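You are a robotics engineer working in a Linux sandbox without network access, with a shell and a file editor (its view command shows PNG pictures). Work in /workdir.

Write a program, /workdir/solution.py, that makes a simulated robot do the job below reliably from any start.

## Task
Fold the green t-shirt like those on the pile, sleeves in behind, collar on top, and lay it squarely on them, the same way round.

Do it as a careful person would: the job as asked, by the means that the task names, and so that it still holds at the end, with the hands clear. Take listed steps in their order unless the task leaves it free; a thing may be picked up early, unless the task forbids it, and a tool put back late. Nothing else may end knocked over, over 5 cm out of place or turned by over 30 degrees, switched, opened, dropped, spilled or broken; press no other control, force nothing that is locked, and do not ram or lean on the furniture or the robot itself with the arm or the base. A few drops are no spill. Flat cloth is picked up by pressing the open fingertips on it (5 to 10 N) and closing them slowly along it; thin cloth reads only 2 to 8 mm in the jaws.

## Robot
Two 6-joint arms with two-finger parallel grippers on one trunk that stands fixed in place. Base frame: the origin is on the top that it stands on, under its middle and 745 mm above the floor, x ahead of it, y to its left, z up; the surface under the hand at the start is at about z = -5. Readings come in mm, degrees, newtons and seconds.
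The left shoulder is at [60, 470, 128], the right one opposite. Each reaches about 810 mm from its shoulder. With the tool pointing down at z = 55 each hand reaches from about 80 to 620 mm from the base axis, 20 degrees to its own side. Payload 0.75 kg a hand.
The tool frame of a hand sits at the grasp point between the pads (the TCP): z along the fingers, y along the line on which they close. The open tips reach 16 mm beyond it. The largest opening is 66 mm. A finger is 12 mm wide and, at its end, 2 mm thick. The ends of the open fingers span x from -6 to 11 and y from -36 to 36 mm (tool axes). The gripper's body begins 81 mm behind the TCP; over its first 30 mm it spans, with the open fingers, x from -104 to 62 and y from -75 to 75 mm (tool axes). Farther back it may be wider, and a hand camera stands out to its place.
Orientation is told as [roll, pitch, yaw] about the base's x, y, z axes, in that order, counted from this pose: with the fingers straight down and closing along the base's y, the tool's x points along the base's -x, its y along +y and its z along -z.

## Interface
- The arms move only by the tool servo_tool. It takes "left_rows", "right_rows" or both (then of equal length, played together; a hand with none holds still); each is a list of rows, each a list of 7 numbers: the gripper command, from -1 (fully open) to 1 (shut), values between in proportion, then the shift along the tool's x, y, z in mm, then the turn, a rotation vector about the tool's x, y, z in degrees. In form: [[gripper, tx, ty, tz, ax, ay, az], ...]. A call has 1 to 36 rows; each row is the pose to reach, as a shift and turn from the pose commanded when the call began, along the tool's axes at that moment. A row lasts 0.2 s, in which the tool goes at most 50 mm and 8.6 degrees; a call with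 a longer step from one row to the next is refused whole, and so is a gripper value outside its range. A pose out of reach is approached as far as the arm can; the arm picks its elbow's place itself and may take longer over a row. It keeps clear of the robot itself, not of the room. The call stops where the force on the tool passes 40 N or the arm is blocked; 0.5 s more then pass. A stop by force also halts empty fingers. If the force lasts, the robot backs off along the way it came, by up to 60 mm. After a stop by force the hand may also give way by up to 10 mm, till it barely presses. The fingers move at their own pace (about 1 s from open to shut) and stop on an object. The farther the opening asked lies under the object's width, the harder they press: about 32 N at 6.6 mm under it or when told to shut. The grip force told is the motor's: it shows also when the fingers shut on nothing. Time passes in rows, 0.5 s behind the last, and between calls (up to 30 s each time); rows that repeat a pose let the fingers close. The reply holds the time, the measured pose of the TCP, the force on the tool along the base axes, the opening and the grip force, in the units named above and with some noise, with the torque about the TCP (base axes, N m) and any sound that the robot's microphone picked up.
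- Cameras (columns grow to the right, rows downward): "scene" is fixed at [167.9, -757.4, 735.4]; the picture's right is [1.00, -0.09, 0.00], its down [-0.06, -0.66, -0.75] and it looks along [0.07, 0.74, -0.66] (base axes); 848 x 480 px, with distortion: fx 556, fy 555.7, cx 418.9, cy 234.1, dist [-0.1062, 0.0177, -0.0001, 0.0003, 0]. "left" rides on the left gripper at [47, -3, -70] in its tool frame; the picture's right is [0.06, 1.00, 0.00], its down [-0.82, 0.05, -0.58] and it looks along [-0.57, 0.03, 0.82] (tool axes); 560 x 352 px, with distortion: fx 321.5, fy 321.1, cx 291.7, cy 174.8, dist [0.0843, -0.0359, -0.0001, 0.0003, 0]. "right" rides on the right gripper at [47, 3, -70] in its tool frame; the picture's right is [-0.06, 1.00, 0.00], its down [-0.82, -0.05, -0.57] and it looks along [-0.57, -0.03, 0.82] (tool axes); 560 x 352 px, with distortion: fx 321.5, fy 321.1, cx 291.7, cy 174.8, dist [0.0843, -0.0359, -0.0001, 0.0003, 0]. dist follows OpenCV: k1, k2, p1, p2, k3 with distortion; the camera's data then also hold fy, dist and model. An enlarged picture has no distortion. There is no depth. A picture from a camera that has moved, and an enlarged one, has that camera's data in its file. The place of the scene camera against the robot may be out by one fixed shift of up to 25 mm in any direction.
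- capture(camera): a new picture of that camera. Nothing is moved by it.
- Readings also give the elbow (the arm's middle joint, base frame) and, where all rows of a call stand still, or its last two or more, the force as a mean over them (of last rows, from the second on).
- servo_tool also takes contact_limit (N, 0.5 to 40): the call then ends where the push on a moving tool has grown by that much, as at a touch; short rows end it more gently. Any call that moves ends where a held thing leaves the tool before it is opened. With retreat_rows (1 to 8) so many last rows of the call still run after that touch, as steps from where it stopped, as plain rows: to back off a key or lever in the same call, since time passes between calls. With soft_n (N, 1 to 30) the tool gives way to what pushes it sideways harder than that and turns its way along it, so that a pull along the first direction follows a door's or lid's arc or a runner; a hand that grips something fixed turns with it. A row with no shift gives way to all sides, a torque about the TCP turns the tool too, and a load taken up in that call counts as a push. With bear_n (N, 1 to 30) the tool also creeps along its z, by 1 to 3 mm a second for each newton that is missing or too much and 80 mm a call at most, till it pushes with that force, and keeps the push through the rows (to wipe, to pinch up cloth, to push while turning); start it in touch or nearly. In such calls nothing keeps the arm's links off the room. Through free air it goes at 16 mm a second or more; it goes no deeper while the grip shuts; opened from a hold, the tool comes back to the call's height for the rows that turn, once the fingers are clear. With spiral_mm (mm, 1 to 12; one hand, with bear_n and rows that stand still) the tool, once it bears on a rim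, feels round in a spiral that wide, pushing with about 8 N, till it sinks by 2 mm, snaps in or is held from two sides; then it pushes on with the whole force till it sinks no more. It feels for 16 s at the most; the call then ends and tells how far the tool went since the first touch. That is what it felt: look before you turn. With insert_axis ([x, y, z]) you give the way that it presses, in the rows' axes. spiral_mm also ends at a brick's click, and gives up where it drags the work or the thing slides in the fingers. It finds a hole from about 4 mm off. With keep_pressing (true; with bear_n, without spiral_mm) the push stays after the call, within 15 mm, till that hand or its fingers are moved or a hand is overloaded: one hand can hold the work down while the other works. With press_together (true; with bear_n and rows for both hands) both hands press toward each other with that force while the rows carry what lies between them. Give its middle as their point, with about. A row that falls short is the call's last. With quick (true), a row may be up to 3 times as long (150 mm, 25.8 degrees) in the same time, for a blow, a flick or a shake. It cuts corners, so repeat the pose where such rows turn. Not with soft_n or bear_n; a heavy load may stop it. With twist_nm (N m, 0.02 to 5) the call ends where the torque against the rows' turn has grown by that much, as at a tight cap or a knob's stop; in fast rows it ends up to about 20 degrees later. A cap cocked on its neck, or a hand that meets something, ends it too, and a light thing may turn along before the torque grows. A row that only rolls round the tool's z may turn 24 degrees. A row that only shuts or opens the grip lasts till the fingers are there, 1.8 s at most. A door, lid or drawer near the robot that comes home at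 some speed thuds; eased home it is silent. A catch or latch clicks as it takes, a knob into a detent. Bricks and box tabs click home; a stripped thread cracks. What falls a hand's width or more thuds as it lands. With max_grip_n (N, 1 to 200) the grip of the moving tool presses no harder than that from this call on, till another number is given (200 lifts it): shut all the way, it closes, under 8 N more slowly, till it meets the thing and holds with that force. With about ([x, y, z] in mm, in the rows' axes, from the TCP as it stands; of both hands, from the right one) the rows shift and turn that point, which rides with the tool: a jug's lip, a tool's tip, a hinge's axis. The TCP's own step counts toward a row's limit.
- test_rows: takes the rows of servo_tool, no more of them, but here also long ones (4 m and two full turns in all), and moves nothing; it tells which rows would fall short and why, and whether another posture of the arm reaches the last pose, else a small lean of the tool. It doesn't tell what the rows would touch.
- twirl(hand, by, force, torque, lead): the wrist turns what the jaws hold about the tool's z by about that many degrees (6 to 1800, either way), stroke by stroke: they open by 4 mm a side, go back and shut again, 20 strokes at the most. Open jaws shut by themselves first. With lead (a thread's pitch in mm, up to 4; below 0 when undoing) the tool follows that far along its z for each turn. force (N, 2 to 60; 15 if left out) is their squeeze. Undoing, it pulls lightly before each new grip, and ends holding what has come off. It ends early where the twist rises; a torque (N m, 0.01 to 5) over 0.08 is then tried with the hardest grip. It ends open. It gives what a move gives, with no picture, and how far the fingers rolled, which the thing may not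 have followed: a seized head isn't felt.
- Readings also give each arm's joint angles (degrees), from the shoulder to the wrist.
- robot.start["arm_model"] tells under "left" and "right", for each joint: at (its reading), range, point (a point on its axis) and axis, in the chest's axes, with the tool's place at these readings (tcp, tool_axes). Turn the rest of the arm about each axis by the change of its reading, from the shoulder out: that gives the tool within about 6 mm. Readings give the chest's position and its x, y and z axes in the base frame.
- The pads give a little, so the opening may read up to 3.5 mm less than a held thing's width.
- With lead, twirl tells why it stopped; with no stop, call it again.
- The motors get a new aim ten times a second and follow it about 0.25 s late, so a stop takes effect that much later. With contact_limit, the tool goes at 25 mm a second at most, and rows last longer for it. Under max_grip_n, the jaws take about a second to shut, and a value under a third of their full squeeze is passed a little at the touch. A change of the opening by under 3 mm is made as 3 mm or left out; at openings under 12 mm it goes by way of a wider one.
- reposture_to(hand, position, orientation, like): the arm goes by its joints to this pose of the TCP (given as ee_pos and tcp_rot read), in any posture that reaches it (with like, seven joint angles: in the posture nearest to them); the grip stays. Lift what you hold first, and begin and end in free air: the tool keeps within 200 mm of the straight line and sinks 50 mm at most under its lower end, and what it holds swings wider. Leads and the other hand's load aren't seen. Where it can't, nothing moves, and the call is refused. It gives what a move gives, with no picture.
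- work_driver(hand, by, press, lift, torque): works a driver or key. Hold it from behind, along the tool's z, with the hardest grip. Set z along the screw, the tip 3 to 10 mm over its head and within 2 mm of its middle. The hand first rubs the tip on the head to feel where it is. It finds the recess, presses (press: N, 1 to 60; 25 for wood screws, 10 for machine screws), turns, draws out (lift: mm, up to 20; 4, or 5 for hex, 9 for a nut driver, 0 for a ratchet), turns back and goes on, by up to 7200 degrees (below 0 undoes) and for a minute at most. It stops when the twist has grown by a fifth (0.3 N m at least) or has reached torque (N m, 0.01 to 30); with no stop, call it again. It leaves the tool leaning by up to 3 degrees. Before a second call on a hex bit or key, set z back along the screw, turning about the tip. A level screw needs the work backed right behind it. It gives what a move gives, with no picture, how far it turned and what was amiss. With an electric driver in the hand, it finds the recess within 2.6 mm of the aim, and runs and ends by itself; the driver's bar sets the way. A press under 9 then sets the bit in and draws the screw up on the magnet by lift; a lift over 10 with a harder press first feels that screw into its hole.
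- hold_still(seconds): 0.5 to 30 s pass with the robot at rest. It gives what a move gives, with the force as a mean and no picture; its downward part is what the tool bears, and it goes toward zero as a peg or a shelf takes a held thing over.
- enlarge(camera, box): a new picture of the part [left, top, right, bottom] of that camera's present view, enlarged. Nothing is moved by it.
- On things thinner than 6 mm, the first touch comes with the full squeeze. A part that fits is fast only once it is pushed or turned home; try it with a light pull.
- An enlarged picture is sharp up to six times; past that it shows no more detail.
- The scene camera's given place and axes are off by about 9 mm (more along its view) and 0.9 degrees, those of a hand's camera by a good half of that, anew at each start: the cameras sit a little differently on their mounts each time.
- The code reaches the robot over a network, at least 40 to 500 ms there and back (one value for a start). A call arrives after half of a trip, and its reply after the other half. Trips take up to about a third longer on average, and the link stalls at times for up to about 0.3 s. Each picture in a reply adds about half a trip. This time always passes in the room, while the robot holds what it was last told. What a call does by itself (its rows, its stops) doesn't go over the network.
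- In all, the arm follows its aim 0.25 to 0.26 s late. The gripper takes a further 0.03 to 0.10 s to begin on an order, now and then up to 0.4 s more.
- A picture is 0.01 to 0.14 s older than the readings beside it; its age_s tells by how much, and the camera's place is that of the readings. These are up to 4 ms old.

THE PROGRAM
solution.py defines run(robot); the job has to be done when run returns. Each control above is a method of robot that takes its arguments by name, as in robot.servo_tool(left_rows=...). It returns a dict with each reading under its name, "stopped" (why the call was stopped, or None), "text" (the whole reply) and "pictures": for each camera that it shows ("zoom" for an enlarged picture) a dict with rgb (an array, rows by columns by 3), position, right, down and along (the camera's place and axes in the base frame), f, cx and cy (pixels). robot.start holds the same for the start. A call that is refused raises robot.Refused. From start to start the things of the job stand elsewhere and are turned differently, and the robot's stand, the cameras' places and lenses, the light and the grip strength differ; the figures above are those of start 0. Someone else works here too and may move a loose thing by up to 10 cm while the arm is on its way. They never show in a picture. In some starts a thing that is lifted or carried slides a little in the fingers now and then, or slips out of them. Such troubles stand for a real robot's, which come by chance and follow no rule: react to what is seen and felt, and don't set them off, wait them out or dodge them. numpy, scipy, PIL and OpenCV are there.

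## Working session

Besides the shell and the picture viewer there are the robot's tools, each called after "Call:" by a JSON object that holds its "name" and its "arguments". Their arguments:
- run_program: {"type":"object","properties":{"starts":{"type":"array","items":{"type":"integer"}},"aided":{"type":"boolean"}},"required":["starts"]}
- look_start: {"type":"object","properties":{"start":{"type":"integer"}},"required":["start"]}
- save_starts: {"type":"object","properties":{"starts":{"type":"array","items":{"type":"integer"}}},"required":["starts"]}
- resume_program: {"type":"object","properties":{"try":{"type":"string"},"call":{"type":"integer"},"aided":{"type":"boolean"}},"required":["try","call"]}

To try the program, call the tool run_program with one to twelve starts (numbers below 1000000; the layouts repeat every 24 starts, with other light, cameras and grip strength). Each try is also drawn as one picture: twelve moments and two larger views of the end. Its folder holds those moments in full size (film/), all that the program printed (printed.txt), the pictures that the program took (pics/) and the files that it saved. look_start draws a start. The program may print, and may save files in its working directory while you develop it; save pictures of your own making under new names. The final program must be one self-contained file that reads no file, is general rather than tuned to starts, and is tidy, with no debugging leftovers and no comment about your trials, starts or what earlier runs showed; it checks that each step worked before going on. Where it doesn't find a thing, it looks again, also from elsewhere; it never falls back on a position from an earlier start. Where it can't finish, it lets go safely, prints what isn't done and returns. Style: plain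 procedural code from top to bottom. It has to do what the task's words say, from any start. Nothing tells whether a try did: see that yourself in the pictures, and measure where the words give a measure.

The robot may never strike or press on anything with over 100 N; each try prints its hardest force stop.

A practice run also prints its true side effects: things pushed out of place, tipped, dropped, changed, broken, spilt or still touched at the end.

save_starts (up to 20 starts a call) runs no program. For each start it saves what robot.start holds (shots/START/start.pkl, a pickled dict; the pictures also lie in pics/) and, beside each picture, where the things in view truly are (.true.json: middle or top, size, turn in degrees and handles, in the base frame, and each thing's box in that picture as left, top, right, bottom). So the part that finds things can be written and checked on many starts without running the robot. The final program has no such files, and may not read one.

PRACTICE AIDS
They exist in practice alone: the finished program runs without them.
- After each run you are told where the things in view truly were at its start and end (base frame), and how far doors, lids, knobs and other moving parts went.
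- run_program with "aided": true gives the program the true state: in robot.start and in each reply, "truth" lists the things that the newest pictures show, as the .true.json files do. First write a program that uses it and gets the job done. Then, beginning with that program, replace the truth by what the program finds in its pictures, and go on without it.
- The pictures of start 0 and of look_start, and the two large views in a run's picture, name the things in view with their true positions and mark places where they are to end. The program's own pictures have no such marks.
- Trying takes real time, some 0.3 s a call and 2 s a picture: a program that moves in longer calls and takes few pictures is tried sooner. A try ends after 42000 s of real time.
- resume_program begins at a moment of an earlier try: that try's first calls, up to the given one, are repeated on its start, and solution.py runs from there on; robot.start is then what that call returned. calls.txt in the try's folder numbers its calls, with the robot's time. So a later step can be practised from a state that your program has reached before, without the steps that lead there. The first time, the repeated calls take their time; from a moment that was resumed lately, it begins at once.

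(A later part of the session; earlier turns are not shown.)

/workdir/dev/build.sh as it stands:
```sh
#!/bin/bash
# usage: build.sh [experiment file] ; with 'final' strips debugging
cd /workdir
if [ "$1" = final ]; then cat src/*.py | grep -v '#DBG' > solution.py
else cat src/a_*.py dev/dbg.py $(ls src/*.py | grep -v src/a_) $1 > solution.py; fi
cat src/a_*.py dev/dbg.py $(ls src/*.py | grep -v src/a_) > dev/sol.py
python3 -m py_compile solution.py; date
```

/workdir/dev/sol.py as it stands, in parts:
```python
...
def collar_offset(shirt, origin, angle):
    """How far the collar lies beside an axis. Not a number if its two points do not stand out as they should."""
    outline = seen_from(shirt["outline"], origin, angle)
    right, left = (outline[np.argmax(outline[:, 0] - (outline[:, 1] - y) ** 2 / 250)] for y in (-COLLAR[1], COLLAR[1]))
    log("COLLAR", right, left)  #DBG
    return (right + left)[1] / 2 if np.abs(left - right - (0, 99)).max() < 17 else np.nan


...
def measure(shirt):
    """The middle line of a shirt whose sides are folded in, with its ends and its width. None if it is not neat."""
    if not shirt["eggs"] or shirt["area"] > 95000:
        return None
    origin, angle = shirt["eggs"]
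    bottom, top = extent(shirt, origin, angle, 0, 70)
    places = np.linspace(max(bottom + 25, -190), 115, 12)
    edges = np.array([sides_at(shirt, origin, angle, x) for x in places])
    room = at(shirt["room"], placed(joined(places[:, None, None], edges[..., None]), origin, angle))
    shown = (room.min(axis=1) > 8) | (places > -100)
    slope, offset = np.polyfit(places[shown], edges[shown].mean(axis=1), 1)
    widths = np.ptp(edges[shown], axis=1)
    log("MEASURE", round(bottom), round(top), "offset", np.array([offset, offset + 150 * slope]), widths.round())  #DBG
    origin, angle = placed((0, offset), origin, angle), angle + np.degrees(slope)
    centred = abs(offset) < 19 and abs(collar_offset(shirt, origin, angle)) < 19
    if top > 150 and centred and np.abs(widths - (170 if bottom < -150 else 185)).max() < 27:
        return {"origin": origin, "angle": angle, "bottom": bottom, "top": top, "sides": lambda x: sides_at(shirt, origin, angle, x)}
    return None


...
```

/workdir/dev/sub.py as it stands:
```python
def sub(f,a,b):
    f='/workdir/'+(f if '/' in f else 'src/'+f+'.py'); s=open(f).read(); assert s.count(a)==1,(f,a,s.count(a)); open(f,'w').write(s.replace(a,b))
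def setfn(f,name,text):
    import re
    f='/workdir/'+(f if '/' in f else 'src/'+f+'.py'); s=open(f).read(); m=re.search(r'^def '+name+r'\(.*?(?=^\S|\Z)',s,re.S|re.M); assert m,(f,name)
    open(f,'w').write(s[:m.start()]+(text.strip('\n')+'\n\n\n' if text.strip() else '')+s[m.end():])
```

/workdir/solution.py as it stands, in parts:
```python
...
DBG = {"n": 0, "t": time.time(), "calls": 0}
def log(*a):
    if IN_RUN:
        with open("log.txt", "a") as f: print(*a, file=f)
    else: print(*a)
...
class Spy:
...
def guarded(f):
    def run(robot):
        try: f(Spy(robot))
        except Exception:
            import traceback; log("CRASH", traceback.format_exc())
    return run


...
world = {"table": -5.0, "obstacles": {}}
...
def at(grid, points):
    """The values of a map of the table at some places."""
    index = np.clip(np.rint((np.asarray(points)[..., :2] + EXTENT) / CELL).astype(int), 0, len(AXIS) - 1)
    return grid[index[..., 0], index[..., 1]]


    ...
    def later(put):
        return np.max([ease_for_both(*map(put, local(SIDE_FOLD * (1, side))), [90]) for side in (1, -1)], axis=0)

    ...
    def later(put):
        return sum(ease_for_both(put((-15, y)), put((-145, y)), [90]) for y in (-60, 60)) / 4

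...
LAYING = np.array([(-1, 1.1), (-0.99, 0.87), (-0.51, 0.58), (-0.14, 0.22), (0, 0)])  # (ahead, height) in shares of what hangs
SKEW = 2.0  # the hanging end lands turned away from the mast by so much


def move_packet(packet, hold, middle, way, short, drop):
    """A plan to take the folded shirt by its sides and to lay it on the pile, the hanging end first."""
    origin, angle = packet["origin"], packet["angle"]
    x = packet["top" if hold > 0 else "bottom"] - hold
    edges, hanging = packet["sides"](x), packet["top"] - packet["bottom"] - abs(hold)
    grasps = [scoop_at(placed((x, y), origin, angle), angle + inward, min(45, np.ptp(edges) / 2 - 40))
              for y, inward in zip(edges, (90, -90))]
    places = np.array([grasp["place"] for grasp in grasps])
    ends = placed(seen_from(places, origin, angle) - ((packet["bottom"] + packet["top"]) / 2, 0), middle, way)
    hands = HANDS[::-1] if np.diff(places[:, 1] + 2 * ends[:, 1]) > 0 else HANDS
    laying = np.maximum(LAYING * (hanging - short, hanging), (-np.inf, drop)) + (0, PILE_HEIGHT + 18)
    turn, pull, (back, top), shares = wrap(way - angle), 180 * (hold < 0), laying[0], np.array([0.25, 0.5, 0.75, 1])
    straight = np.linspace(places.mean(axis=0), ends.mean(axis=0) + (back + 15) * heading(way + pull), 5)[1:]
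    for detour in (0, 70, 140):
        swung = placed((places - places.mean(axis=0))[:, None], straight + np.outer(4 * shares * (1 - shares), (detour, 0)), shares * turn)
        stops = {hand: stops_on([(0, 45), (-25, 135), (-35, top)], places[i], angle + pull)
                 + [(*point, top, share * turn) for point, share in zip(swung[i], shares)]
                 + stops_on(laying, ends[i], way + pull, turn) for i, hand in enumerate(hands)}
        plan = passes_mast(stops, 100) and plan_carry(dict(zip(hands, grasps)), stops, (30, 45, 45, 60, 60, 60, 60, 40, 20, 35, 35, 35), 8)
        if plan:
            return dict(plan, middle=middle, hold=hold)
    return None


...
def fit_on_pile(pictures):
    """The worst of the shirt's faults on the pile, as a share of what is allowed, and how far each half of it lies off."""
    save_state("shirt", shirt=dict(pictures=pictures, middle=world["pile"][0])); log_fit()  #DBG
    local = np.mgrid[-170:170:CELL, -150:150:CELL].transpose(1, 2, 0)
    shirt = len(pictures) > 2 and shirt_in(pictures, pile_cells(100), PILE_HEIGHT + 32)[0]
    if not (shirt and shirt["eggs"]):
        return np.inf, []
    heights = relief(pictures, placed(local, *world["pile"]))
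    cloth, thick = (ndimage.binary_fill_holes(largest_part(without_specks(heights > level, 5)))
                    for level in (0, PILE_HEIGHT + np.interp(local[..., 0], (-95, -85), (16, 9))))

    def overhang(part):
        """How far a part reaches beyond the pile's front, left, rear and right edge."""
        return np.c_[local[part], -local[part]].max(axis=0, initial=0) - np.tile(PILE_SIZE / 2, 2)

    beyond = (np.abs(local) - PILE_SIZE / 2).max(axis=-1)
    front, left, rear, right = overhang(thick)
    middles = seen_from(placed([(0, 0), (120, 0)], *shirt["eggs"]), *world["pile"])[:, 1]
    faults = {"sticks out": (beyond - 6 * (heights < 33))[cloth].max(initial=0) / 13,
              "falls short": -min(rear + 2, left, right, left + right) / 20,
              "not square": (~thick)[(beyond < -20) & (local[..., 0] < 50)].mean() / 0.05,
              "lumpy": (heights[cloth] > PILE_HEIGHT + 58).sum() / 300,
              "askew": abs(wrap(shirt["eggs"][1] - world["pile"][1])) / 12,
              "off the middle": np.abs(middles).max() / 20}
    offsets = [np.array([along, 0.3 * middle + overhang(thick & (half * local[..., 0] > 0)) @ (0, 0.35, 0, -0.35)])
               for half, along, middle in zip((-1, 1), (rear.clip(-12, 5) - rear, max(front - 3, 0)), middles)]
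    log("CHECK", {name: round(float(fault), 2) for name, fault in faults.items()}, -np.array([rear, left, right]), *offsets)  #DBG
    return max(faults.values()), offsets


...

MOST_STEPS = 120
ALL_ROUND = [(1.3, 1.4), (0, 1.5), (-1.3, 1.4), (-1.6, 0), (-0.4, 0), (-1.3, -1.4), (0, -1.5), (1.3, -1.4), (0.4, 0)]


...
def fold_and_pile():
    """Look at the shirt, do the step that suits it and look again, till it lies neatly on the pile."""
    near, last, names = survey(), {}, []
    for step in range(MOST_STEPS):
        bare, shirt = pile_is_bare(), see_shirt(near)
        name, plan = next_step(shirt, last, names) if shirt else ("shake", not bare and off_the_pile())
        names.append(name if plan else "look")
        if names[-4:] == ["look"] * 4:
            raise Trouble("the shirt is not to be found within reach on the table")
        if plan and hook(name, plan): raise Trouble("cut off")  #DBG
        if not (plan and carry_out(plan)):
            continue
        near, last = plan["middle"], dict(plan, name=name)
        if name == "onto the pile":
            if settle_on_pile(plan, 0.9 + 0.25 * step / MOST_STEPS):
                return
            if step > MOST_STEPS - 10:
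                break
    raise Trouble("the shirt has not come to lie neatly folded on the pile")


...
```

View /workdir/v/m.png

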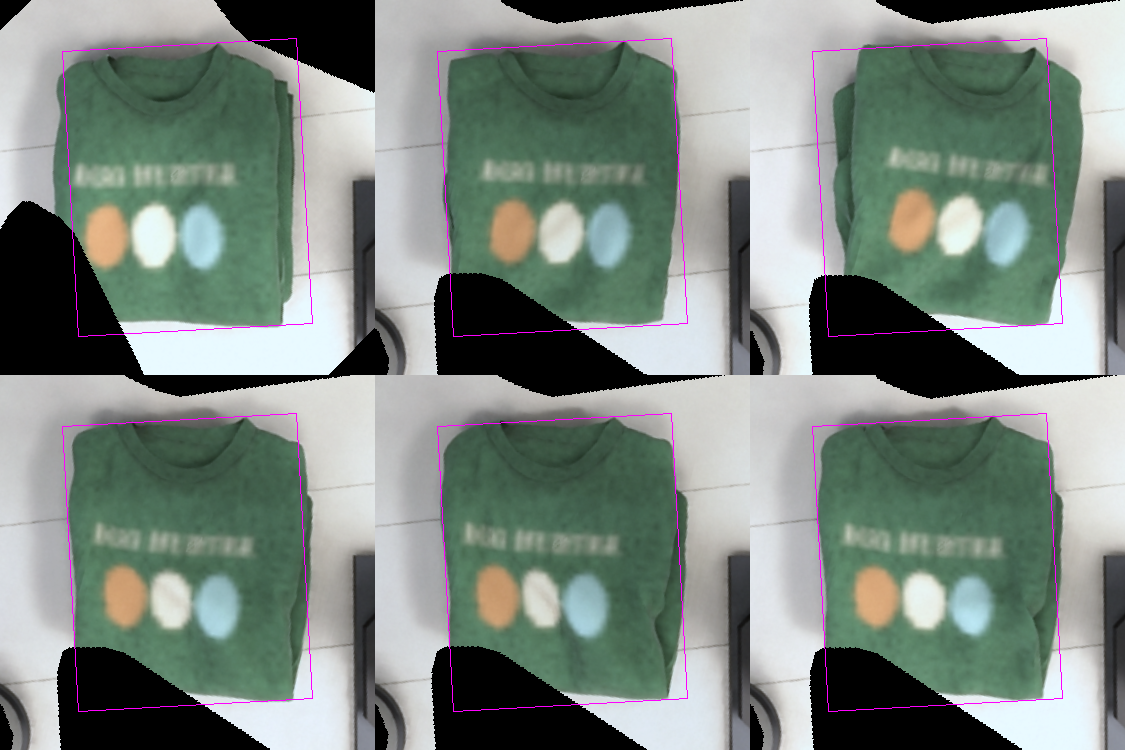

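```bash
cd /workdir; export OMP_NUM_THREADS=1; python3 - <<'EOF'
exec(open('dev/sub.py').read())
sub('i_fold','''    centred = abs(offset) < 19 and abs(collar_offset(shirt, origin, angle)) < 19
    if top > 150 and centred and np.abs(widths - (170 if bottom < -150 else 185)).max() < 27:
''','''    width, leeway = (170, 0) if bottom < -150 else (182, 5)
    centred = np.abs([offset, collar_offset(shirt, origin, angle)]).max() < 19 + leeway
    if top > 150 and centred and np.abs(widths - width).max() < 27 + leeway:
''')
EOF
dev/build.sh; timeout 200 python3 dev/seq.py 049 130:21-22,170:11-12,170:32-33,173:10-11,173:18-19,186:18-19 6 250; diff <(sed -n '/^def lay_by/,/^def open/p' dev/src_043/h_spread.py) <(sed -n '/^def lay_by/,/^def open/p' src/h_spread.py); grep -n "PILE\|^STEP" runs/049_start186/log.txt | cut -c1-60 | tr '\n' ' ' | cut -c1-2500
```

```text
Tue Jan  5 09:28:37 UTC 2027
3,5c3,7
<     line, inset = bearing(places[0] - places[1]), 12 if pair[0, 0] > SEAM[0] else 16
<     spare = 10 if pair[0, 0] > SEAM[0] else max(norm(pair[0] - pair[1]) - norm(places[0] - places[1]), 28)
<     return lay_flat([edge_grasp(shirt, place, inset, line) for place in places], pair, side, spare)
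---
>     span, line = norm(places[0] - places[1]), bearing(places[0] - places[1])
>     missing, cramped = norm(pair[0] - pair[1]) - span, span < 176
>     inset, spare = (12, max(missing - 20, 10)) if pair[0, 0] > SEAM[0] else (16, max(missing, 28))
>     grasps = [edge_grasp(shirt, place, inset, line + 90 * cramped, lean * cramped * heading(line)) for place, lean in zip(places, (-20, 20))]
>     return lay_flat(grasps, pair, side, spare)
51:PILE 33.000000000000014 [ 0.3 -0.9] 58:STEP shake True 70:PILE 33.000000000000014 [-0.  -0.1] 79:STEP trail True 91:PILE 33.000000000000014 [0.1 0. ] 104:STEP stretch2 True 124:PILE 34.000000000000014 [-0.1 -0.1] 136:STEP shoulders True 155:PILE 34.000000000000014 [0.1 0.2] 168:STEP rightside True 189:PILE 33.000000000000014 [-10.8 -12.4] 203:STEP rightside True 222:PILE 33.000000000000014 [-0.  0.] 237:STEP sidesin True 257:PILE 34.000000000000036 [0.1 0.2] 266:STEP shake True 278:PILE 33.000000000000014 [-0.1 -0.1] 288:STEP trail True 301:PILE 34.000000000000014 [ 0. -0.] 311:STEP stretch2 True 331:PILE 33.000000000000014 [0.1 0. ] 339:STEP shake True 352:PILE 34.000000000000014 [-0.1 -0.1] 364:STEP stretch2 True 384:PILE 33.000000000000014 [-0.3 -0.1] 398:STEP leftside True 418:PILE 34.000000000000014 [0.3 0.4] 432:STEP rightside True 450:PILE 33.00000000000003 [-0.2 -0.2] 466:STEP leftside True 485:PILE 34.000000000000014 [0.2 0.1] 500:STEP rightside True 520:PILE 33.000000000000014 [-0.3 -0.3] 531:STEP shoulders True 551:PILE 33.00000000000003 [0.3 0.2] 563:STEP sidesin True 584:PILE 34.000000000000014 [ 0.1 -0.1] 596:STEP shoulders True 615:PILE 33.000000000000014 [-0.   0.2] 626:STEP shake True 639:PILE 33.000000000000014 [-0.2  0.1] 651:STEP stretch2 True 671:PILE 34.000000000000014 [ 0.3 -0.1] 684:STEP leftside True 702:PILE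 34.000000000000014 [-10.3 -12.3] 718:STEP shoulders True 731:PILE 33.00000000000003 [-0.7 -0.5] 748:STEP shoulders True 767:PILE 33.000000000000014 [0.2 0.6] 779:STEP sidesin True 798:PILE 34.000000000000014 [-0.2 -0.1] 806:STEP inhalf True 826:PILE 33.000000000000014 [ 0.1 -0.3] 834:STEP aside True 846:PILE 32.000000000000014 [-0.1 -0.1] 854:STEP onto True 884:STEP <pre0.33> True 903:STEP <0.41> True 922:STEP <str0.45> True 941:STEP shake True 953:PILE 33.000000000000014 [-0.   0.3] 966:STEP trail True 979:PILE 33.000000000000014 [1.3 2.7] 988:STEP stretch2 True 1006:PILE 33.000000000000014 [ 0.2 -0.2] 1014:STEP edge True 1033:PILE 33.000000000000014 [-0.1  0.5] 1044:STEP shoulders True 1063:PILE 33.00000000000001 [-0.  -0.1] 1075:STEP sidesin True 1093:PILE 33.000000000000014 [ 0.1 -0. ] 1104:STEP inhalf True 1124:PILE 33.000000000000014 [ 0.  -0.2] 1132:STEP onto True 1161:STEP <pre1.51> True 1180:STEP <1.32> True 1199:STEP <str2.17> True 
```

View /workdir/v/m.png

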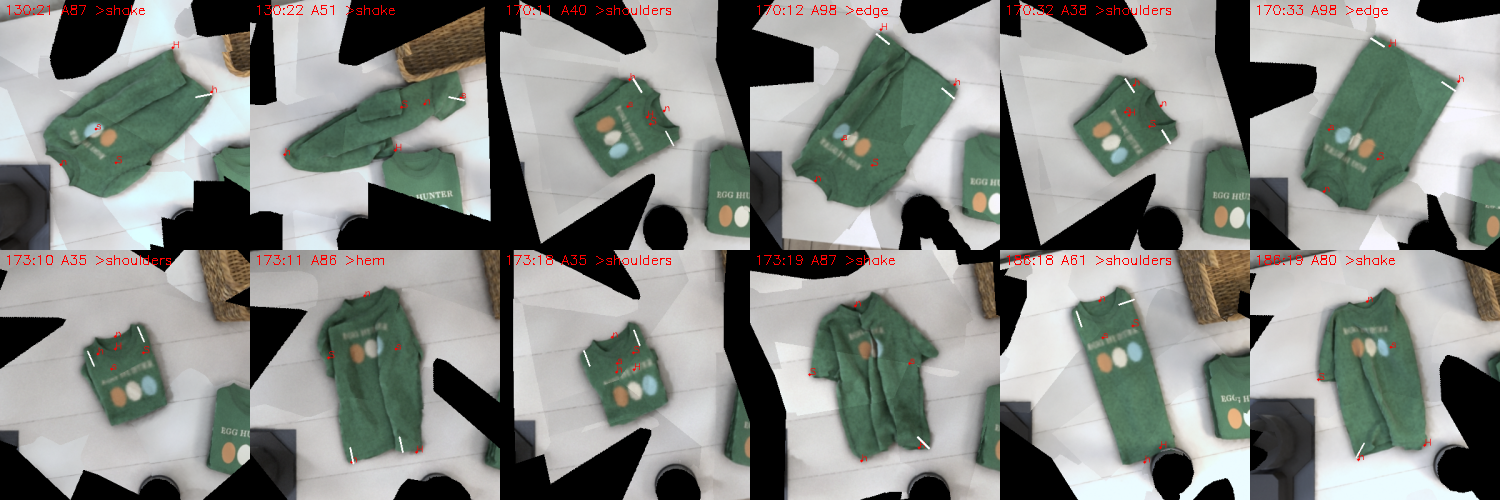

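```bash
cd /workdir; export OMP_NUM_THREADS=1; python3 - <<'EOF'
exec(open('dev/sub.py').read())
sub('h_spread','max(missing - 20, 10)','max(missing - 45, 10)')
EOF
sed -n '168,189p;684,702p' runs/049_start186/log.txt | cut -c1-130; sed -n 1,134p src/h_spread.py; timeout 200 python3 dev/seq.py 049 186:4-5,186:21-22 4 375; grep -h PILE runs/04[59]_start*/log.txt | tr -d '[]' | awk '$2<41 && ($3*$3+$4*$4)>16' | wc -l
```

```text
STEP rightside True
twist 70.0 score 18.13687496070643 hold None min 38
PLAN r [216.7  33.9   3.2 167.5   0.    0. ] -> [304.5 -67.   12.   47.5  19.1   6. ] l [-48.9  89.2   4.9 152.5  -9.2 -17.7] -> [
  #181 go_to t=381.6 l [191.8 387.8 263.4] err [-1.3  1.7  2.9] F [1.3, -2.4, 2.2] w 65.6 g 0.1 real 37
  #182 go_to t=385.1 r [217.2  36.4  85.2] err [0.5 0.3 0. ] F [-2.7, -9.5, -1.1] w 40.0 g 0.0 real 24
  #183 go_to t=387.6 l [-45.3  96.1  85.1] err [-1.   4.2 -4.2] F [2.2, 4.1, -0.6] w 39.7 g 0.1 real 21
  #184 play t=389.1 r [217.2  36.4  10.2] err [1.2 2.4 8.3] F [0.1, 2.8, 11.8] w 40.0 g 0.0 real 15
  #184 play t=389.1 l [-45.3  96.1  10.9] err [-2.7 -3.2  4. ] F [-0.4, 0.4, 7.6] w 39.7 g 0.0 real 15
  #185 pinch t=391.4 r [217.2  36.4  13.4] err [2.9 1.6 5. ] F [0.4, -0.9, 7.1] w 4.1 g 33.0 real 42
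  #185 pinch t=391.4 l [-45.3  96.1  10.8] err [-0.4 -3.8  4. ] F [2.5, 1.2, 9.5] w 3.0 g 32.9 real 42
  #186 play t=399.5 r [276.3 -49.3  56.5] err [1.6 0.5 1. ] F [1.1, 2.6, 1.2] w 3.5 g 32.9 real 178
  #186 play t=399.5 l [469.1 171.4  57.3] err [-5.6 -8.6 -1.2] F [-7.3, 3.4, 0.8] w 2.7 g 33.0 real 178
  #187 play t=400.4 r [301.1 -70.3  23.5] err [1.5 2.  4.4] F [0.0, 3.4, 4.0] w 3.5 g 33.3 real 23
  #187 play t=400.4 l [493.8 149.6  23.9] err [-7.7 -7.2  0.3] F [-8.2, 2.0, 0.7] w 2.7 g 33.2 real 23
  #188 play t=402.1 r [303.7 -69.5  94. ] err [-0.4 -0.5 -8.5] F [-0.8, 0.5, -2.2] w 26.2 g 0.0 real 44
  #188 play t=402.1 l [495.3 147.2  94.2] err [ 0.  -0.4 -0.4] F [-6.7, 4.7, -0.2] w 25.7 g 0.0 real 44
  #189 go_to t=404.3 r [ 133.5 -333.2  263.6] err [-1.3  3.1  1.4] F [3.0, 1.0, 2.7] w 65.9 g 0.0 real 8
  #190 go_to t=406.6 l [186.8 380.3 263.4] err [1.4 2.9 2.5] F [1.2, -2.6, 2.6] w 65.6 g 0.0 real 2
RESULT True
  #191 go_to t=409.6 r [279.7 -84.7 331.2] err [ 2.3 -0.1 -0.4] F [-3.6, -5.6, -4.8] w 65.9 g 0.1 real 2
  #193 go_to t=412.4 r [ 137.7 -257.   331.5] err [2.8 0.9 1.7] F [0.6, 1.8, 4.0] w 65.9 g 0.1 real 3
PILE 33.000000000000014 [-10.8 -12.4]
STEP leftside True
twist 84.99999999999997 score 6.1480154281179225 hold None min 106
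PLAN l [363.2 388.3   3.2  88.2  10.   -0.3] -> [499.4 130.2  12.   48.2  13.7 -25.7] r [352.4  86.5   7.1 283.2  19.5   4.6] -> [
  #604 go_to t=1357.0 l [362.9 388.3  85.4] err [-0.2  1.3 -0.2] F [1.4, 0.9, 2.9] w 39.4 g 0.0 real 6
  #605 go_to t=1359.7 r [344.8  84.7  87.2] err [ 1.1 -0.6  0.5] F [-5.7, -13.0, -2.3] w 39.7 g 0.2 real 2
  #606 play t=1361.2 l [362.9 388.3  11.7] err [ 1.7 -2.1  4.9] F [-4.2, 2.1, 18.0] w 39.4 g 0.1 real 8
  #606 play t=1361.2 r [344.8  84.7  11.6] err [ 3.  -0.3  5.1] F [0.9, 1.5, 6.5] w 39.4 g 0.0 real 8
  #607 pinch t=1367.1 l [362.9 388.3  12.9] err [ 1.7 -5.4  4.4] F [-2.1, -1.9, 12.2] w 3.8 g 33.0 real 72
  #607 pinch t=1367.1 r [344.8  84.7  11.1] err [2.6 2.3 4.9] F [3.9, 9.6, 8.5] w 4.3 g 10.2 real 72
  #608 play t=1373.8 l [497.4 135.6  23.1] err [-3.7 -0.9  0.4] F [-4.8, 3.9, 0.3] w 3.5 g 32.9 real 79
  #608 play t=1373.8 r [293.6 -86.6  22.2] err [ 0.8 -2.3  1.9] F [-1.3, 0.5, 6.1] w 3.5 g 8.4 real 79
  #609 play t=1375.6 l [499.1 130.4  94.2] err [-0.9 -1.4 -0. ] F [-7.0, 6.3, -1.2] w 25.4 g 0.1 real 16
  #609 play t=1375.6 r [293.6 -86.6  92.2] err [ 0.3 -0.6 -8. ] F [1.3, -0.1, -4.0] w 26.5 g 0.0 real 16
  #610 go_to t=1378.1 l [183.2 375.3 263.4] err [ 0.6 -0.9  2.1] F [2.8, 0.1, 3.3] w 65.6 g 0.0 real 2
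  #611 go_to t=1380.2 r [ 119.5 -326.5  263.7] err [2.8 0.9 2.6] F [3.3, 2.3, 3.1] w 65.6 g 0.0 real 1
RESULT True
  #612 go_to t=1383.1 r [ 274.6 -104.   331.2] err [ 1.5 -1.   0.5] F [-2.3, -5.9, -4.3] w 65.6 g 0.2 real 2
  #614 go_to t=1386.1 r [ 124.1 -268.8  331.6] err [-0.8 -2.4  1.5] F [0.5, 1.4, 3.4] w 65.6 g 0.0 real 2
PILE 34.000000000000014 [-10.3 -12.3]
# ---------------------------------------------------------------- spreading the shirt out

ROOMY = np.array([300.0, 0.0])  # where both hands move most freely


def ease_map(hand, height, line):
    """A coarse map of a hand's ease. It may lean across the line of a pinch, or any way if there is no line."""
    leans = LEANS[::2] if line is None else np.outer((0, 20, -20, 30, -30, 40, -40), heading(line + 90))
    poses = joined(GRID[::10, ::10], [height + 10])
    where = free_top() if line is not None else distance_to(world["top"]) < 40 + 10 * height
    todo = where[::10, ::10] & (norm(poses - SHOULDER[hand]) < 850)
    need = np.full(todo.shape, 100.0)
    for lean, turn in itertools.product(leans, range(0, 360, 90) if line is None else (line, line + 180)):
        q = posture(hand, joined(poses[todo], [turn], lean))
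        clear = (clearance(hand, q) > 8) & ~behind_mast(hand, poses[todo], q)
        need[todo] = np.where(clear, norm(lean) * (0.4 if line is None else 1.1), 100)
        todo &= need == 100
    return ndimage.gaussian_filter(-need ** 2 / 100, 0.7)


def ease(hand, points, height=0, line=None):
    """Zero where a hand gets with its fingers upright, and down to -100 the more it has to lean to get there."""
    key = hand, 140 * round(height / 140), None if line is None else round(line / 15) % 12 * 15
    if key not in world:
        world[key] = ease_map(*key)
    return ndimage.map_coordinates(world[key], (points.T + EXTENT) / (10 * CELL), order=1, cval=-100)


def ease_for_both(first, second, turns=(0, 45, 90, 135)):
    """The ease of two pinches, whichever hand does which. They may be turned so far against the line between them."""
    def best(hand, points):
        return np.max([ease(hand, points, 0, bearing(first[0] - second[0]) + turn) for turn in turns], axis=0)

    return np.max([best("left", left) + best("right", right) - 0.2 * np.maximum(0, 40 + right[:, 1] - left[:, 1])
                   for left, right in ((first, second), (second, first))], axis=0)


def sites(shape, reach, angles=range(0, 360, 10)):
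    """Scores, places and angles at which a shape fits on the table and is in reach, the best first."""
    footprint = np.vstack([rim_of(shape, 60), rim_of((shape + shape.mean(axis=0)) / 2, 90)])
    room = np.minimum(depth_in(world["top"]), 3 * depth_in(~pile_cells(8))).clip(None, 50)
    lattice = GRID[::10, ::10][world["top"][::10, ::10]]
    found = []
    for angle in angles:
        fit = at(room, lattice[:, None] + placed(footprint, 0, angle))
        fit = fit.mean(axis=1) + np.interp(fit.min(axis=1), (-300, -50, 50), (-90, -30, 30))
        fit -= np.maximum(inside(shape.astype(np.float32), seen_from(0, lattice, angle)) + 65, 0) ** 2 / 130
        stays_up = at(world["top"], lattice[:, None] + placed(footprint, 0, angle)).mean(axis=1) > 0.72
        fits = stays_up & (fit >= min(-90, fit.max()))
        score = fit[fits] + reach(lambda point: placed(point, lattice[fits], angle))
        found.append(joined(score[:, None], lattice[fits], [angle]))
    found = np.vstack(found)
    found = found[found[:, 0] > -150]
    while len(found):
        score, *origin, angle = found[found[:, 0].argmax()]
        yield score, np.array(origin), angle
        found = found[(norm(found[:, 1:3] - origin) > 35) | (np.abs(wrap(found[:, 3] - angle)) > 15)]


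def edge_grasp(shirt, point, inset=16, line=None, lean=(0, 0)):
    """A pinch just inside a point of the shirt's outline, along a line or else inward."""
    cloth = GRID[shirt["mask"]]
    inward = unit(cloth[norm(cloth - point) < 45].mean(axis=0) - point)
    return grasp_at(point + inset * inward, bearing(inward) if line is None else line, 90, lean=lean, choices=4)


def corner_near(shirt, place, outward, within=45):
    """The point of the outline, near a place, that reaches farthest in a direction."""
    outline = shirt["outline"]
    distances = norm(outline - place)
    return outline[np.argmax(outline @ unit(outward) - 0.3 * distances - 5 * np.maximum(distances - within, 0))]


def hang_by_one(grasp):
    """A plan to lift the shirt by one place till it hangs free, and to trail it out on the table."""
    length = 500
    shape = np.array([(0, 20), (-420, 105), (-length, 90), (-length, -90), (-420, -105), (0, -20)])
    for hand in nearest_first(grasp["place"]):
        if not pinch_poses(hand, grasp):
            continue
        found = sites(shape, lambda put: ease(hand, put((0, 0))) + ease(hand, put((-length, 0)), length)
                      + 2 * ease_for_both(put((0, 0)), put((30 - length, 0))))
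        for _, end, angle in itertools.islice(found, 100):
            begin = placed((-length - 10, 0), end, angle)
            turn = wrap(angle - grasp["line"] + 180)
            stops = [(*grasp["place"], grasp["height"] + 60, 0), (*(0.6 * grasp["place"] + 0.4 * begin), 330, 0.4 * turn),
                     (*begin, length + 30, turn), (*(begin + end) / 2, length / 2 + 20, turn), (*end, 12, turn)]
            plan = plan_carry({hand: grasp}, {hand: stops}, (35, 80, 80, 50, 50), 3)
            if plan:
                return dict(plan, trail=angle, middle=(begin + end) / 2)
    return None


def trailing(depth, short=0):
    """The ways (ahead, height) of two hands that lay out hanging cloth of some depth, or short of its lowest part."""
    run = depth + 30 - short
    return np.array([[(-run, depth + 25), (-run, run + 10) if short else (-run / 2, run / 2), (0, 12)]] * 2)


def stops_on(way, end, angle, turn=0):
    return [(*(end + ahead * heading(angle)), height, turn) for ahead, height in way]


def lay_at(grasps, ends, turn, angle, ways, pace):
    """A plan for the hands to lift cloth, turn it and follow their ways, which lead along a bearing to their ends."""
    places = np.array([grasp["place"] for grasp in grasps.values()])
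    begins, top, middle = ends + ways[:, 0, :1] * heading(angle), ways[0, 0, 1] + 7, places.mean(axis=0)
    shares, options = np.array([[0.2], [0.6]]), []
    straight = middle + shares * (begins.mean(axis=0) - middle)
    for detour in (0, 0.3, 0.6, 1):
        swung = placed((places - middle)[:, None], straight + detour * (ROOMY - straight), shares[:, 0] * turn)
        stops = {hand: [(*places[i], 60, 0), (*swung[i, 0], 0.8 * top, 0.2 * turn), (*swung[i, 1], top + 10, 0.6 * turn),
                        (*begins[i], top, turn)] + stops_on(ways[i], ends[i], angle, turn) for i, hand in enumerate(grasps)}
        reach = sum(ease(hand, points, top).sum() for hand, points in zip(grasps, swung))
        options.append((reach - 11 * detour + 30 * passes_mast(stops, 100) + 300 * passes_mast(stops), stops))
    stops = max(options, key=lambda option: option[0])[1]
    return plan_carry(grasps, stops, [35, 1.5 * pace, 1.5 * pace, 1.2 * pace, 8] + [pace] * (len(ways[0]) - 1), 4)


def hang_by_two(grasps, width, shape, ways, later, sides=(1, -1), pace=50, flaw=lambda plan: max(plan["twist"] - 55, 0)):
    """A plan to lift the shirt by two places, stretch it between them and lay it out on the table along two ways.

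    The shape that it takes lies behind the grasps (x below zero), which end at y = +-width / 2; a side of -1 mirrors it.
    Later tells the ease of the next pinch, given a function that puts points of the shape where they come to lie.
    A plan's flaw is taken off its score.
    """
    options, ends = [], np.array([(0, width / 2), (0, -width / 2)])
    for hands, side in itertools.product((HANDS, HANDS[::-1]), sides):
        def reach(put):
            backs = [put(side * end + (way[:, 0].min(), 0)) for end, way in zip(ends, ways)]
            now = sum(ease(hand, put(side * end)) + ease(hand, back, ways[0, 0, 1]) for hand, end, back in zip(hands, ends, backs))
            low, high = (from_mast(*(above(back, height) for back in backs)) for height in (100, ways[0, 0, 1]))
            return 3 * now + np.minimum(low - 60, 0) / 3 - 200 * (high < 25) + 2 * later(lambda point: put(np.multiply(point, (1, side))))

9
```

View /workdir/v/m.png

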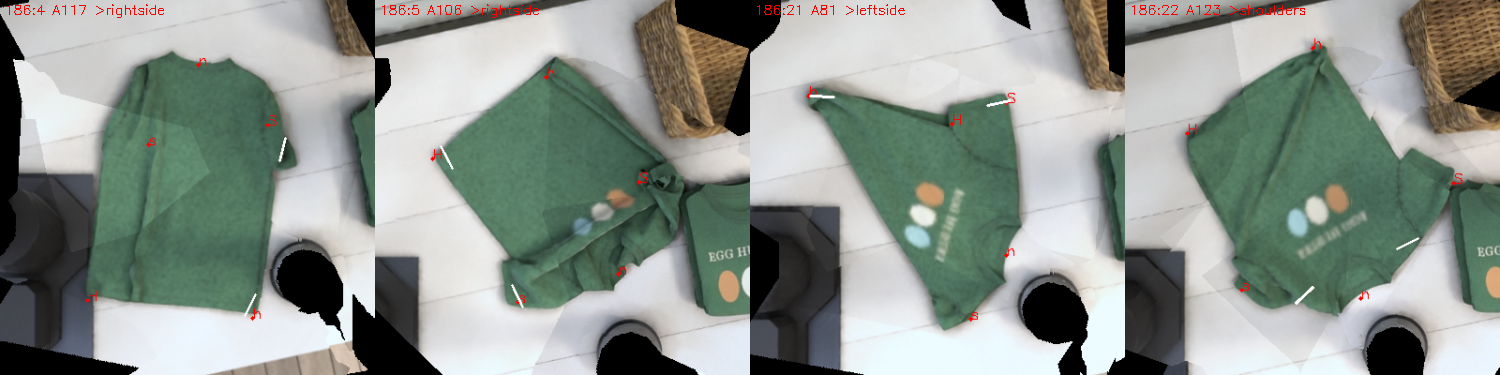

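```bash
cd /workdir; sed -n 52,107p src/b_arm.py; sed -n 110,237p src/f_carry.py; grep -n "def set_pile" -A12 src/e_survey.py;  grep  "PILE\|^STEP [a-z]" runs/04[59]_start*/log.txt | tr -d '[]' | awk '$1~/PILE/ && $2<41 && ($3*$3+$4*$4)>16 {print p, $3,$4} {p=$0}'
```

```text
    fix = arm[hand]["fix"] if fix is None else fix
    foot = rot_by(fix[FOOT_TURN])
    tcp, axes = chain(q)[2:]
    return SHOULDER[hand] + fix[FOOT_SHIFT] + tcp @ foot.T, foot @ axes


def solve(hand, tcp, axes):
    """The joint angles that put the tool at a pose; not a number where it is out of reach."""
    fix = arm[hand]["fix"]
    foot = rot_by(fix[FOOT_TURN])
    wrist = (tcp - axes[..., 2] * TOOL_LENGTH - SHOULDER[hand] - fix[FOOT_SHIFT]) @ foot
    cos = np.clip((norm(wrist) ** 2 - UPPER_ARM ** 2 - FOREARM ** 2) / (2 * UPPER_ARM * FOREARM), -1, 1)
    swing, bend = bearing(wrist), np.degrees(np.arccos(cos))
    lift = np.degrees(np.arccos(wrist[..., 2] / norm(wrist))) - bearing(FOREARM * heading(bend) + (UPPER_ARM, 0))
    rest = inverse(foot @ rot_z(swing) @ rot_y(lift + bend)) @ axes
    q = np.stack([swing, lift - ELBOW_BEND, bend + ELBOW_BEND, bearing(rest[..., 2]),
                  np.degrees(np.arccos(rest[..., 2, 2].clip(-1, 1))), -bearing(-rest[..., 2, :])], axis=-1)
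    return np.where(np.all(q == q.clip(*JOINT_RANGE.T), axis=-1, keepdims=True), q, np.nan)


def arm_balls(hand, q):
    """Balls that cover an arm: two for its foot, six for the upper arm, seven for the forearm, then the hand."""
    *points, axes = chain(q)
    elbow, wrist, tcp = (point[..., None, :] for point in points)
    t = np.linspace(0, 1, 7)[:, None]
    middles = np.concatenate([0 * tcp + [[0, 0, -100], [-148, 0, -85]], elbow * t[:-1], elbow + (wrist - elbow) * t,
                              tcp + HAND_BALLS[:, :3] @ inverse(axes)], axis=-2)
    radii = np.r_[117, 76, 55, 35, 35, 35, 35, 45, 55, 45, 32, 32, 38, 38, 36, HAND_BALLS[:, 3]]
    return joined(middles + SHOULDER[hand], radii[:, None])


def gap(a, b):
    """The least distance between two sets of balls."""
    squares = (norm(a[..., :3]) ** 2)[..., None] + (norm(b[..., :3]) ** 2)[..., None, :] - 2 * a[..., :3] @ inverse(b[..., :3])
    return ((np.sqrt(squares + 1e-6) - b[..., None, :, 3]).min(axis=-1) - a[..., 3]).min(axis=-1)


def clearance(hand, q, other=None):
    """The least distance from the arm to the mast, its own foot and axis, the room and the other arm."""
    least, reached = np.full(q.shape[:-1], -np.inf), np.isfinite(q[..., 0])
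    balls = arm_balls(hand, q[reached])
    moving = balls[:, 4:]
    height, radii = moving[..., 2] - world["table"], moving[..., 3]
    misread = SHOULDER[hand][1] * np.radians(arm[hand]["fix"][0]) / 2
    mast = MAST_BALLS + (misread, 0, 0, abs(misread))  # also where it seems to be by the arm's readings
    wrist_out = seen_from(balls[:, 14, :2], SHOULDER[hand][:2], q[reached][:, 0])[:, 0].clip(21)
    gaps = [gap(moving, mast), gap(balls[:, 14:], balls[:, :6]), (height - radii)[:, :-4].min(axis=1), wrist_out - 15]
    if other is not None:
        gaps.append(gap(moving, arm_balls(OTHER[hand], other)))
    for distance, top in world["obstacles"].values():
        room = np.hypot(at(distance, moving), np.maximum(height - top, 0)) - radii
        gaps.append((room if top > 60 else room[:, :-4]).min(axis=1))
    least[reached] = np.min(gaps, axis=0)
    return least




def arms_apart(rows, margin=8):
    """Whether two arms keep clear of each other and of the cloth that is stretched between their hands."""
    if len(rows) == 1:
        return True
    left, right = (arm_balls(hand, rows[hand]) for hand in HANDS)
    cloth = np.linspace(left[:, -1], right[:, -1], 12, axis=1)
    return gap(left, right).min() > margin and gap(cloth, np.hstack([left[:, 2:11], right[:, 2:11]])).min() > 0


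def from_mast(first, second):
    """How far a straight edge of cloth between two points stays from the mast."""
    return gap(joined(np.linspace(first, second, 12, axis=-2)[..., :3], [0]), MAST_BALLS)


def passes_mast(stops, level=np.inf):
    """Whether the cloth between the hands, or what hangs from it down to some level, gets past the mast on their way."""
    ways = [np.minimum(np.linspace(way[:-1], way[1:], 8), (np.inf, np.inf, level, 0)) for way in stops.values()]
    return np.all(from_mast(ways[0], ways[-1]) > np.minimum(ways[0][..., 2] / 5, 25))


def twists_in(way):
    """By how much a hand's lean against the cloth has changed at each stop."""
    return [norm(pose[4:] - placed(way[1][4:], 0, pose[3] - way[1][3])) for pose in way[1:-1]]


def plan_carry(grasps, stops, paces, calm=0):
    """How the hands pinch and carry cloth through stops, at so many mm a row to each. None if they cannot."""
    if not passes_mast(stops):
        return None
    choices = []
    for hand, grasp in grasps.items():
        away = stops[hand][-1] + np.r_[-0.5 * grasp["slide"] * heading(grasp["line"] + stops[hand][-1][3]), HOVER - grasp["slide"] / 2, 0]
        ways = [(off, poses_along(hand, pose, stops[hand] + [away])) for off, pose in pinch_poses(hand, grasp)]
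        choices.append([(off + np.mean(twists_in(way)) + twists_in(way)[-1], off, way, posture(hand, np.array(way)))
                        for off, way in ways if way])
        if not choices[-1]:
            return None
    for choice in sorted(itertools.product(*choices), key=lambda choice: sum(option[0] for option in choice)):
        _, offs, poses, postures = (dict(zip(grasps, column)) for column in zip(*choice))
        legs = {"carry": ({hand: way[:-1] for hand, way in poses.items()}, paces, calm),
                "away": ({hand: way[-2:] for hand, way in poses.items()}, (45,)),
                "down": ({hand: [touch_down(way[0], grasps[hand]) + rise * UP for rise in (HOVER, HOVER, 9, -give(hand, way[0]))]
                          for hand, way in poses.items()}, (40, 31, 8))}
        plan = arms_apart(postures) and {name: rows_through(*leg) for name, leg in legs.items()}
        if plan and all(plan.values()):
            return dict(plan, grasps=grasps, poses=poses, off=sum(offs.values()),
                        twist=np.max([twists_in(way) for way in poses.values()]))
    return None


def play(rows, opening):
    return drive({hand: [(q, opening) for q in way] for hand, way in rows.items()})


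def let_go(hands):
    """Open the fingers where they are, rise and draw the arms in."""
    play({hand: [arm[hand]["q"]] for hand in hands}, OPEN)
    for hand in hands:
        tcp, axes = tool_pose(hand, arm[hand]["q"])
        q = solve(hand, tcp + [0, 0, 40] - 30 * axes[:, 2], axes)
        if np.isfinite(q[0]) and tcp[2] < world["table"] + 100:
            play({hand: joint_steps(arm[hand]["q"], q)}, OPEN)
        tuck(hand)


def tip_height(hand):
    tcp, axes = tool_pose(hand, true_joints(hand))
    return (tcp + axes @ TIP)[2] - world["table"]


def closing(hand, pose, grasp, press):
    """The rows in which fingers that have touched down slide in, if they are to, and shut."""
    width = reading(hand, "width").clip(0, OPEN)
    pose, depth = pose + UP * (tip_height(hand) - parted(pose, grasp, width)[2]), press * give(hand, pose)
    steps = [(width, 0, depth), (SHUT, 0, depth)]
    if grasp["slide"]:
        outside, under = (grasp["slide"] - np.array([0, SCOOP])) * (width > 50)
        steps = [*np.linspace((width, outside, -2.5), (width, under, -2.5), 5),
                 *np.linspace((width, under, 0), (SHUT, 0, 0), 7), (SHUT, 0, 0)]
    rows = [(posture(hand, parted(pose, grasp, width, back) - depth * UP), width) for width, back, depth in steps]
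    return [(arm[hand]["q"] if np.isnan(q[0]) else q, width) for q, width in rows]


def pinch(plan, opening):
    """Set the open fingertips down on the cloth, press with a few newtons and shut them. True if all hold cloth."""
    grasps, poses = plan["grasps"], {hand: way[0] for hand, way in plan["poses"].items()}
    play({hand: way[1:] for hand, way in plan["down"].items()}, opening)
    if any(tip_height(hand) > touch_down(pose, grasps[hand])[2] + 22 for hand, pose in poses.items()):
        return False
    for press in (1.0, -0.5):
        rows = {hand: closing(hand, pose, grasps[hand], press) for hand, pose in poses.items()}
        if drive(rows):
            for hand, pose in poses.items():
                arm[hand]["touch"] = np.clip(arm[hand]["touch"] + np.clip((tip_height(hand) - pose[2]) / 2, -3, 1.5), -4, 10)
            if all(reading(hand, "width") > grasp["least"] for hand, grasp in grasps.items()):
                return True
            drive({hand: way[::-1] for hand, way in rows.items()})
            break
    return False


def come_over(rows, opening):
    """Bring the hands to where some rows begin, in whichever order they get past each other."""
    for order in (list(rows), list(rows)[::-1]):
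        tuck(OTHER[order[0]])
        if all(go_to(hand, rows[hand][0], opening, make_room=False) for hand in order):
            return True
    return False


def carry_out(plan):
    """Pinch, carry and let go. True if the cloth stayed in the fingers all the way."""
    hands = list(plan["grasps"])
    opening = max(grasp["opening"] for grasp in plan["grasps"].values())
    log("PLAN", *[f"{h[0]} {w[0]} -> {w[-2]}" for h, w in plan["poses"].items()])  #DBG
    done = (come_over(plan["down"], opening) and pinch(plan, opening) and play(plan["carry"], SHUT)
            and all(reading(hand, "width") > 0.3 for hand in hands))
    if done and play({hand: [arm[hand]["q"], *way] for hand, way in plan["away"].items()}, 26):
        for hand in hands:
            tuck(hand)
    else:
        let_go(hands)
    log("RESULT", done)  #DBG
    return done


81:def set_pile(eggs):
82-    """Note where the pile lies, from the eggs of its print. Its angle is the way that the collar points."""
83-    angle = bearing(eggs[2] - eggs[0]) + 90
84-    world["pile"] = eggs[:, :2].mean(axis=0) + EGGS_BELOW_MIDDLE * heading(angle), angle
85-    world["obstacles"]["pile"] = distance_to(pile_cells(0)), PILE_HEIGHT + 10
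86-
87-
88-def over_pile(points, margin=0):
89-    return np.all(np.abs(seen_from(points, *world["pile"])) < PILE_SIZE / 2 + margin, axis=-1)
90-
91-
92-def pile_cells(margin):
93-    return over_pile(GRID, margin)
runs/045_start123/log.txt:STEP stretch2 True -4.6 10.1
runs/045_start123/log.txt:PILE 25.999999999999996 -4.6 10.1 -4.9 7.8
runs/045_start123/log.txt:STEP stretch2 True -4.2 5.
runs/045_start134/log.txt:STEP hem True -8.6 -0.2
runs/049_start171/log.txt:STEP stretch2 True -1.4 5.4
runs/049_start171/log.txt:STEP stretch2 True -6.9 9.3
runs/049_start184/log.txt:STEP hem True -3.8 -5.3
runs/049_start186/log.txt:STEP rightside True -10.8 -12.4
runs/049_start186/log.txt:STEP leftside True -10.3 -12.3
```

```bash
cd /workdir; export OMP_NUM_THREADS=1; python3 - <<'EOF'
exec(open('dev/sub.py').read())
sub('h_spread','''            return 3 * now + np.minimum(low - 60, 0) / 3 - 200 * (high < 25) + 2 * later(lambda point: put(np.multiply(point, (1, side))))
''','''            from_pile = np.min([at(world["obstacles"]["pile"][0], put(end)) for end in ends], axis=0)
            cramped = np.maximum(60 - low, 0) / 3 + 200 * (high < 25) + np.maximum(48 - from_pile, 0)
            return 3 * now - cramped + 2 * later(lambda point: put(np.multiply(point, (1, side))))
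''')
sub('i_fold','return dict(plan, middle=middle, hold=hold)','return dict(plan, middle=middle)')
sub('j_main','MOST_STEPS = 120\nALL_ROUND = [(1.3, 1.4), (0, 1.5), (-1.3, 1.4), (-1.6, 0), (-0.4, 0), (-1.3, -1.4), (0, -1.5), (1.3, -1.4), (0.4, 0)]\n','MOST_STEPS = 140\n')
sub('i_fold','away from the mast by so much\n','away from the mast by so much\nALL_ROUND = [(1.3, 1.4), (0, 1.5), (-1.3, 1.4), (-1.6, 0), (-0.4, 0), (-1.3, -1.4), (0, -1.5), (1.3, -1.4), (0.4, 0)]\n')
sub('j_main','''        if names[-4:] == ["look"] * 4:''','''        print(f"Step {step + 1}: {names[-1]}")
        if names[-4:] == ["look"] * 4:''')
sub('i_fold','''    return max(faults.values()), offsets
''','''    worst = max(faults, key=faults.get)
    print(f'On the pile, the worst fault is "{worst}", at {faults[worst]:.0%} of what is allowed.')
    return faults[worst], offsets
''')
EOF
cat > dev/e16.py <<'EOF'
def hook(name,plan):
    log("STEP",name.replace(" the pile","").replace(" ","")+(str(len(plan["grasps"])) if name=="stretch" else ""),True)
run=guarded(run)
EOF
dev/build.sh dev/e16.py; (cd /tmp/mk; timeout 300 python3 -u /workdir/dev/mock.py 018_start2 130,90,0 | grep -E -A6 '^(CRASH)|^(Step|Trouble|Not done|On the)' | grep -E '^(Step|Trouble|Not done|On the|CRASH|  File|[A-Za-z]*Error)' | head -30)
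dev/build.sh final; python3 - <<'EOF'
import ast,re,builtins,collections
s=open('/workdir/solution.py').read(); t=ast.parse(s)
loads=collections.Counter(n.id for n in ast.walk(t) if isinstance(n,ast.Name) and isinstance(n.ctx,ast.Load))
top=[n.name for n in t.body if isinstance(n,(ast.FunctionDef,ast.ClassDef))]+[m.id for n in t.body if isinstance(n,ast.Assign) for g in n.targets for m in ast.walk(g) if isinstance(m,ast.Name)]
print('unused',[n for n in top if not loads[n]],'dups',[n for n,c in collections.Counter(top).items() if c>1])
stores={n.id for n in ast.walk(t) if isinstance(n,ast.Name) and not isinstance(n.ctx,ast.Load)}|{n.arg for n in ast.walk(t) if isinstance(n,ast.arg)}|{n.name for n in ast.walk(t) if isinstance(n,(ast.FunctionDef,ast.ClassDef))}
print('undefined',[n for n in loads if n not in stores and not hasattr(builtins,n)])
for f in ast.walk(t):
    if isinstance(f,ast.FunctionDef):
        l={n.id for n in ast.walk(f) if isinstance(n,ast.Name) and isinstance(n.ctx,ast.Load)}
        u=({n.id for n in ast.walk(f) if isinstance(n,ast.Name)}|{a.arg for a in f.args.args})-l-{'_'}
        if u: print(f.name,u)
print(len(s.split('\n')),max(map(len,s.split('\n'))), s.count('\n\n\n\n'))
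EOF
sed -n 1,85p solution.py; tail -32 solution.py
```

```text
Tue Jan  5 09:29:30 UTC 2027
Step 1: sides in
Step 2: in half
Step 3: onto the pile
On the pile, the worst fault is "lumpy", at 1233% of what is allowed.
Step 4: look
Step 5: look
Step 6: look
Step 7: look
Trouble the shirt is not to be found within reach on the table
Not done: the shirt is not to be found within reach on the table.
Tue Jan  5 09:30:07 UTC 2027
unused ['ARMPIT', 'CUFF'] dups []
undefined ['np', 'least_squares', 'itertools', 'ndimage', 'cv2', 'Rotation', 'trouble']
1791 146 0
"""Spread out the crumpled green t-shirt, fold it like those on the pile and lay it on them.

Lengths are in mm and angles in degrees. Places are in the base frame.
"""
import itertools

import cv2
import numpy as np
from scipy import ndimage
from scipy.optimize import least_squares
from scipy.spatial import cKDTree
from scipy.spatial.transform import Rotation

HANDS = ("left", "right")
SIDE = {"left": 1.0, "right": -1.0}
OTHER = {"left": "right", "right": "left"}
DICE = np.random.default_rng(1)


class Trouble(Exception):
    """A step could not be done."""


# ---------------------------------------------------------------- geometry
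# These functions, and those of the arm model, also take whole arrays of angles, points or postures.

def heading(angle):
    radians = np.radians(angle).T
    return np.array([np.cos(radians), np.sin(radians)]).T


def bearing(v):
    return np.degrees(np.arctan2(v[..., 1], v[..., 0]))


def wrap(angle):
    return (angle + 180) % 360 - 180


def rot_z(angle):
    c, s = heading(angle).T
    return np.array([[c, s, 0 * c], [-s, c, 0 * c], [0 * c, 0 * c, 1 + 0 * c]]).T


def rot_y(angle):
    return np.roll(rot_z(angle), (-1, -1), axis=(-1, -2))


def rot_by(vector):
    return Rotation.from_rotvec(np.reshape(vector, (-1, 3)), degrees=True).as_matrix().reshape(*np.shape(vector), 3)


def inverse(matrix):
    return matrix.swapaxes(-1, -2)


def turn_of(matrix):
    return Rotation.from_matrix(matrix).as_rotvec(degrees=True)


def norm(v):
    return np.sqrt(np.einsum("...i,...i", v, v))


def unit(v):
    return v / np.maximum(norm(v), 1e-9)[..., None]


def placed(points, origin, angle):
    """Points of a flat shape that is turned by an angle and put at a place."""
    points = np.asarray(points, float)
    return origin + points[..., :1] * heading(angle) + points[..., 1:] * heading(angle + 90)


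def seen_from(points, origin, angle):
    """The reverse of placed."""
    return placed(np.subtract(points, origin), 0, -angle)


def joined(*parts):
    """Arrays side by side along their last axis, each repeated as needed along the others."""
    shape = np.broadcast_shapes(*(np.shape(part)[:-1] for part in parts))
    return np.concatenate([np.broadcast_to(part, shape + np.shape(part)[-1:]) for part in parts], axis=-1)


    return repeats[0] if repeats else ("shake", next(filter(None, ways_to_shake_out(shirt, last)), None))


def fold_and_pile():
    """Look at the shirt, do the step that suits it and look again, till it lies neatly on the pile."""
    near, last, names = survey(), {}, []
    for step in range(MOST_STEPS):
        bare, shirt = pile_is_bare(), see_shirt(near)
        name, plan = next_step(shirt, last, names) if shirt else ("shake", not bare and off_the_pile())
        names.append(name if plan else "look")
        print(f"Step {step + 1}: {names[-1]}")
        if names[-4:] == ["look"] * 4:
            raise Trouble("the shirt is not to be found within reach on the table")
        if not (plan and carry_out(plan)):
            continue
        near, last = plan["middle"], dict(plan, name=name)
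        if name == "onto the pile":
            if settle_on_pile(plan, 0.9 + 0.25 * step / MOST_STEPS):
                return
            if step > MOST_STEPS - 10:
                break
    raise Trouble("the shirt has not come to lie neatly folded on the pile")


def run(robot):
    wake_up(robot)
    try:
        fold_and_pile()
        print("The shirt is folded and lies on the pile.")
    except (Trouble, robot.Refused) as trouble:
        print(f"Not done: {trouble}.")
    let_go(HANDS)
```

```bash
cd /workdir; cp -r src dev/src_054; dev/build.sh final; cp solution.py dev/final_054.py; grep -c "DBG\|log(" solution.py; df -h /workdir | tail -1; pgrep -af "dev/" | head
```

```text
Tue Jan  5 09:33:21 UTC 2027
4
/dev/vda        252G   34G   48G  42% /
448 bash /dev/fd/3
23483 bash /dev/fd/3
23484 bash /dev/fd/3
```

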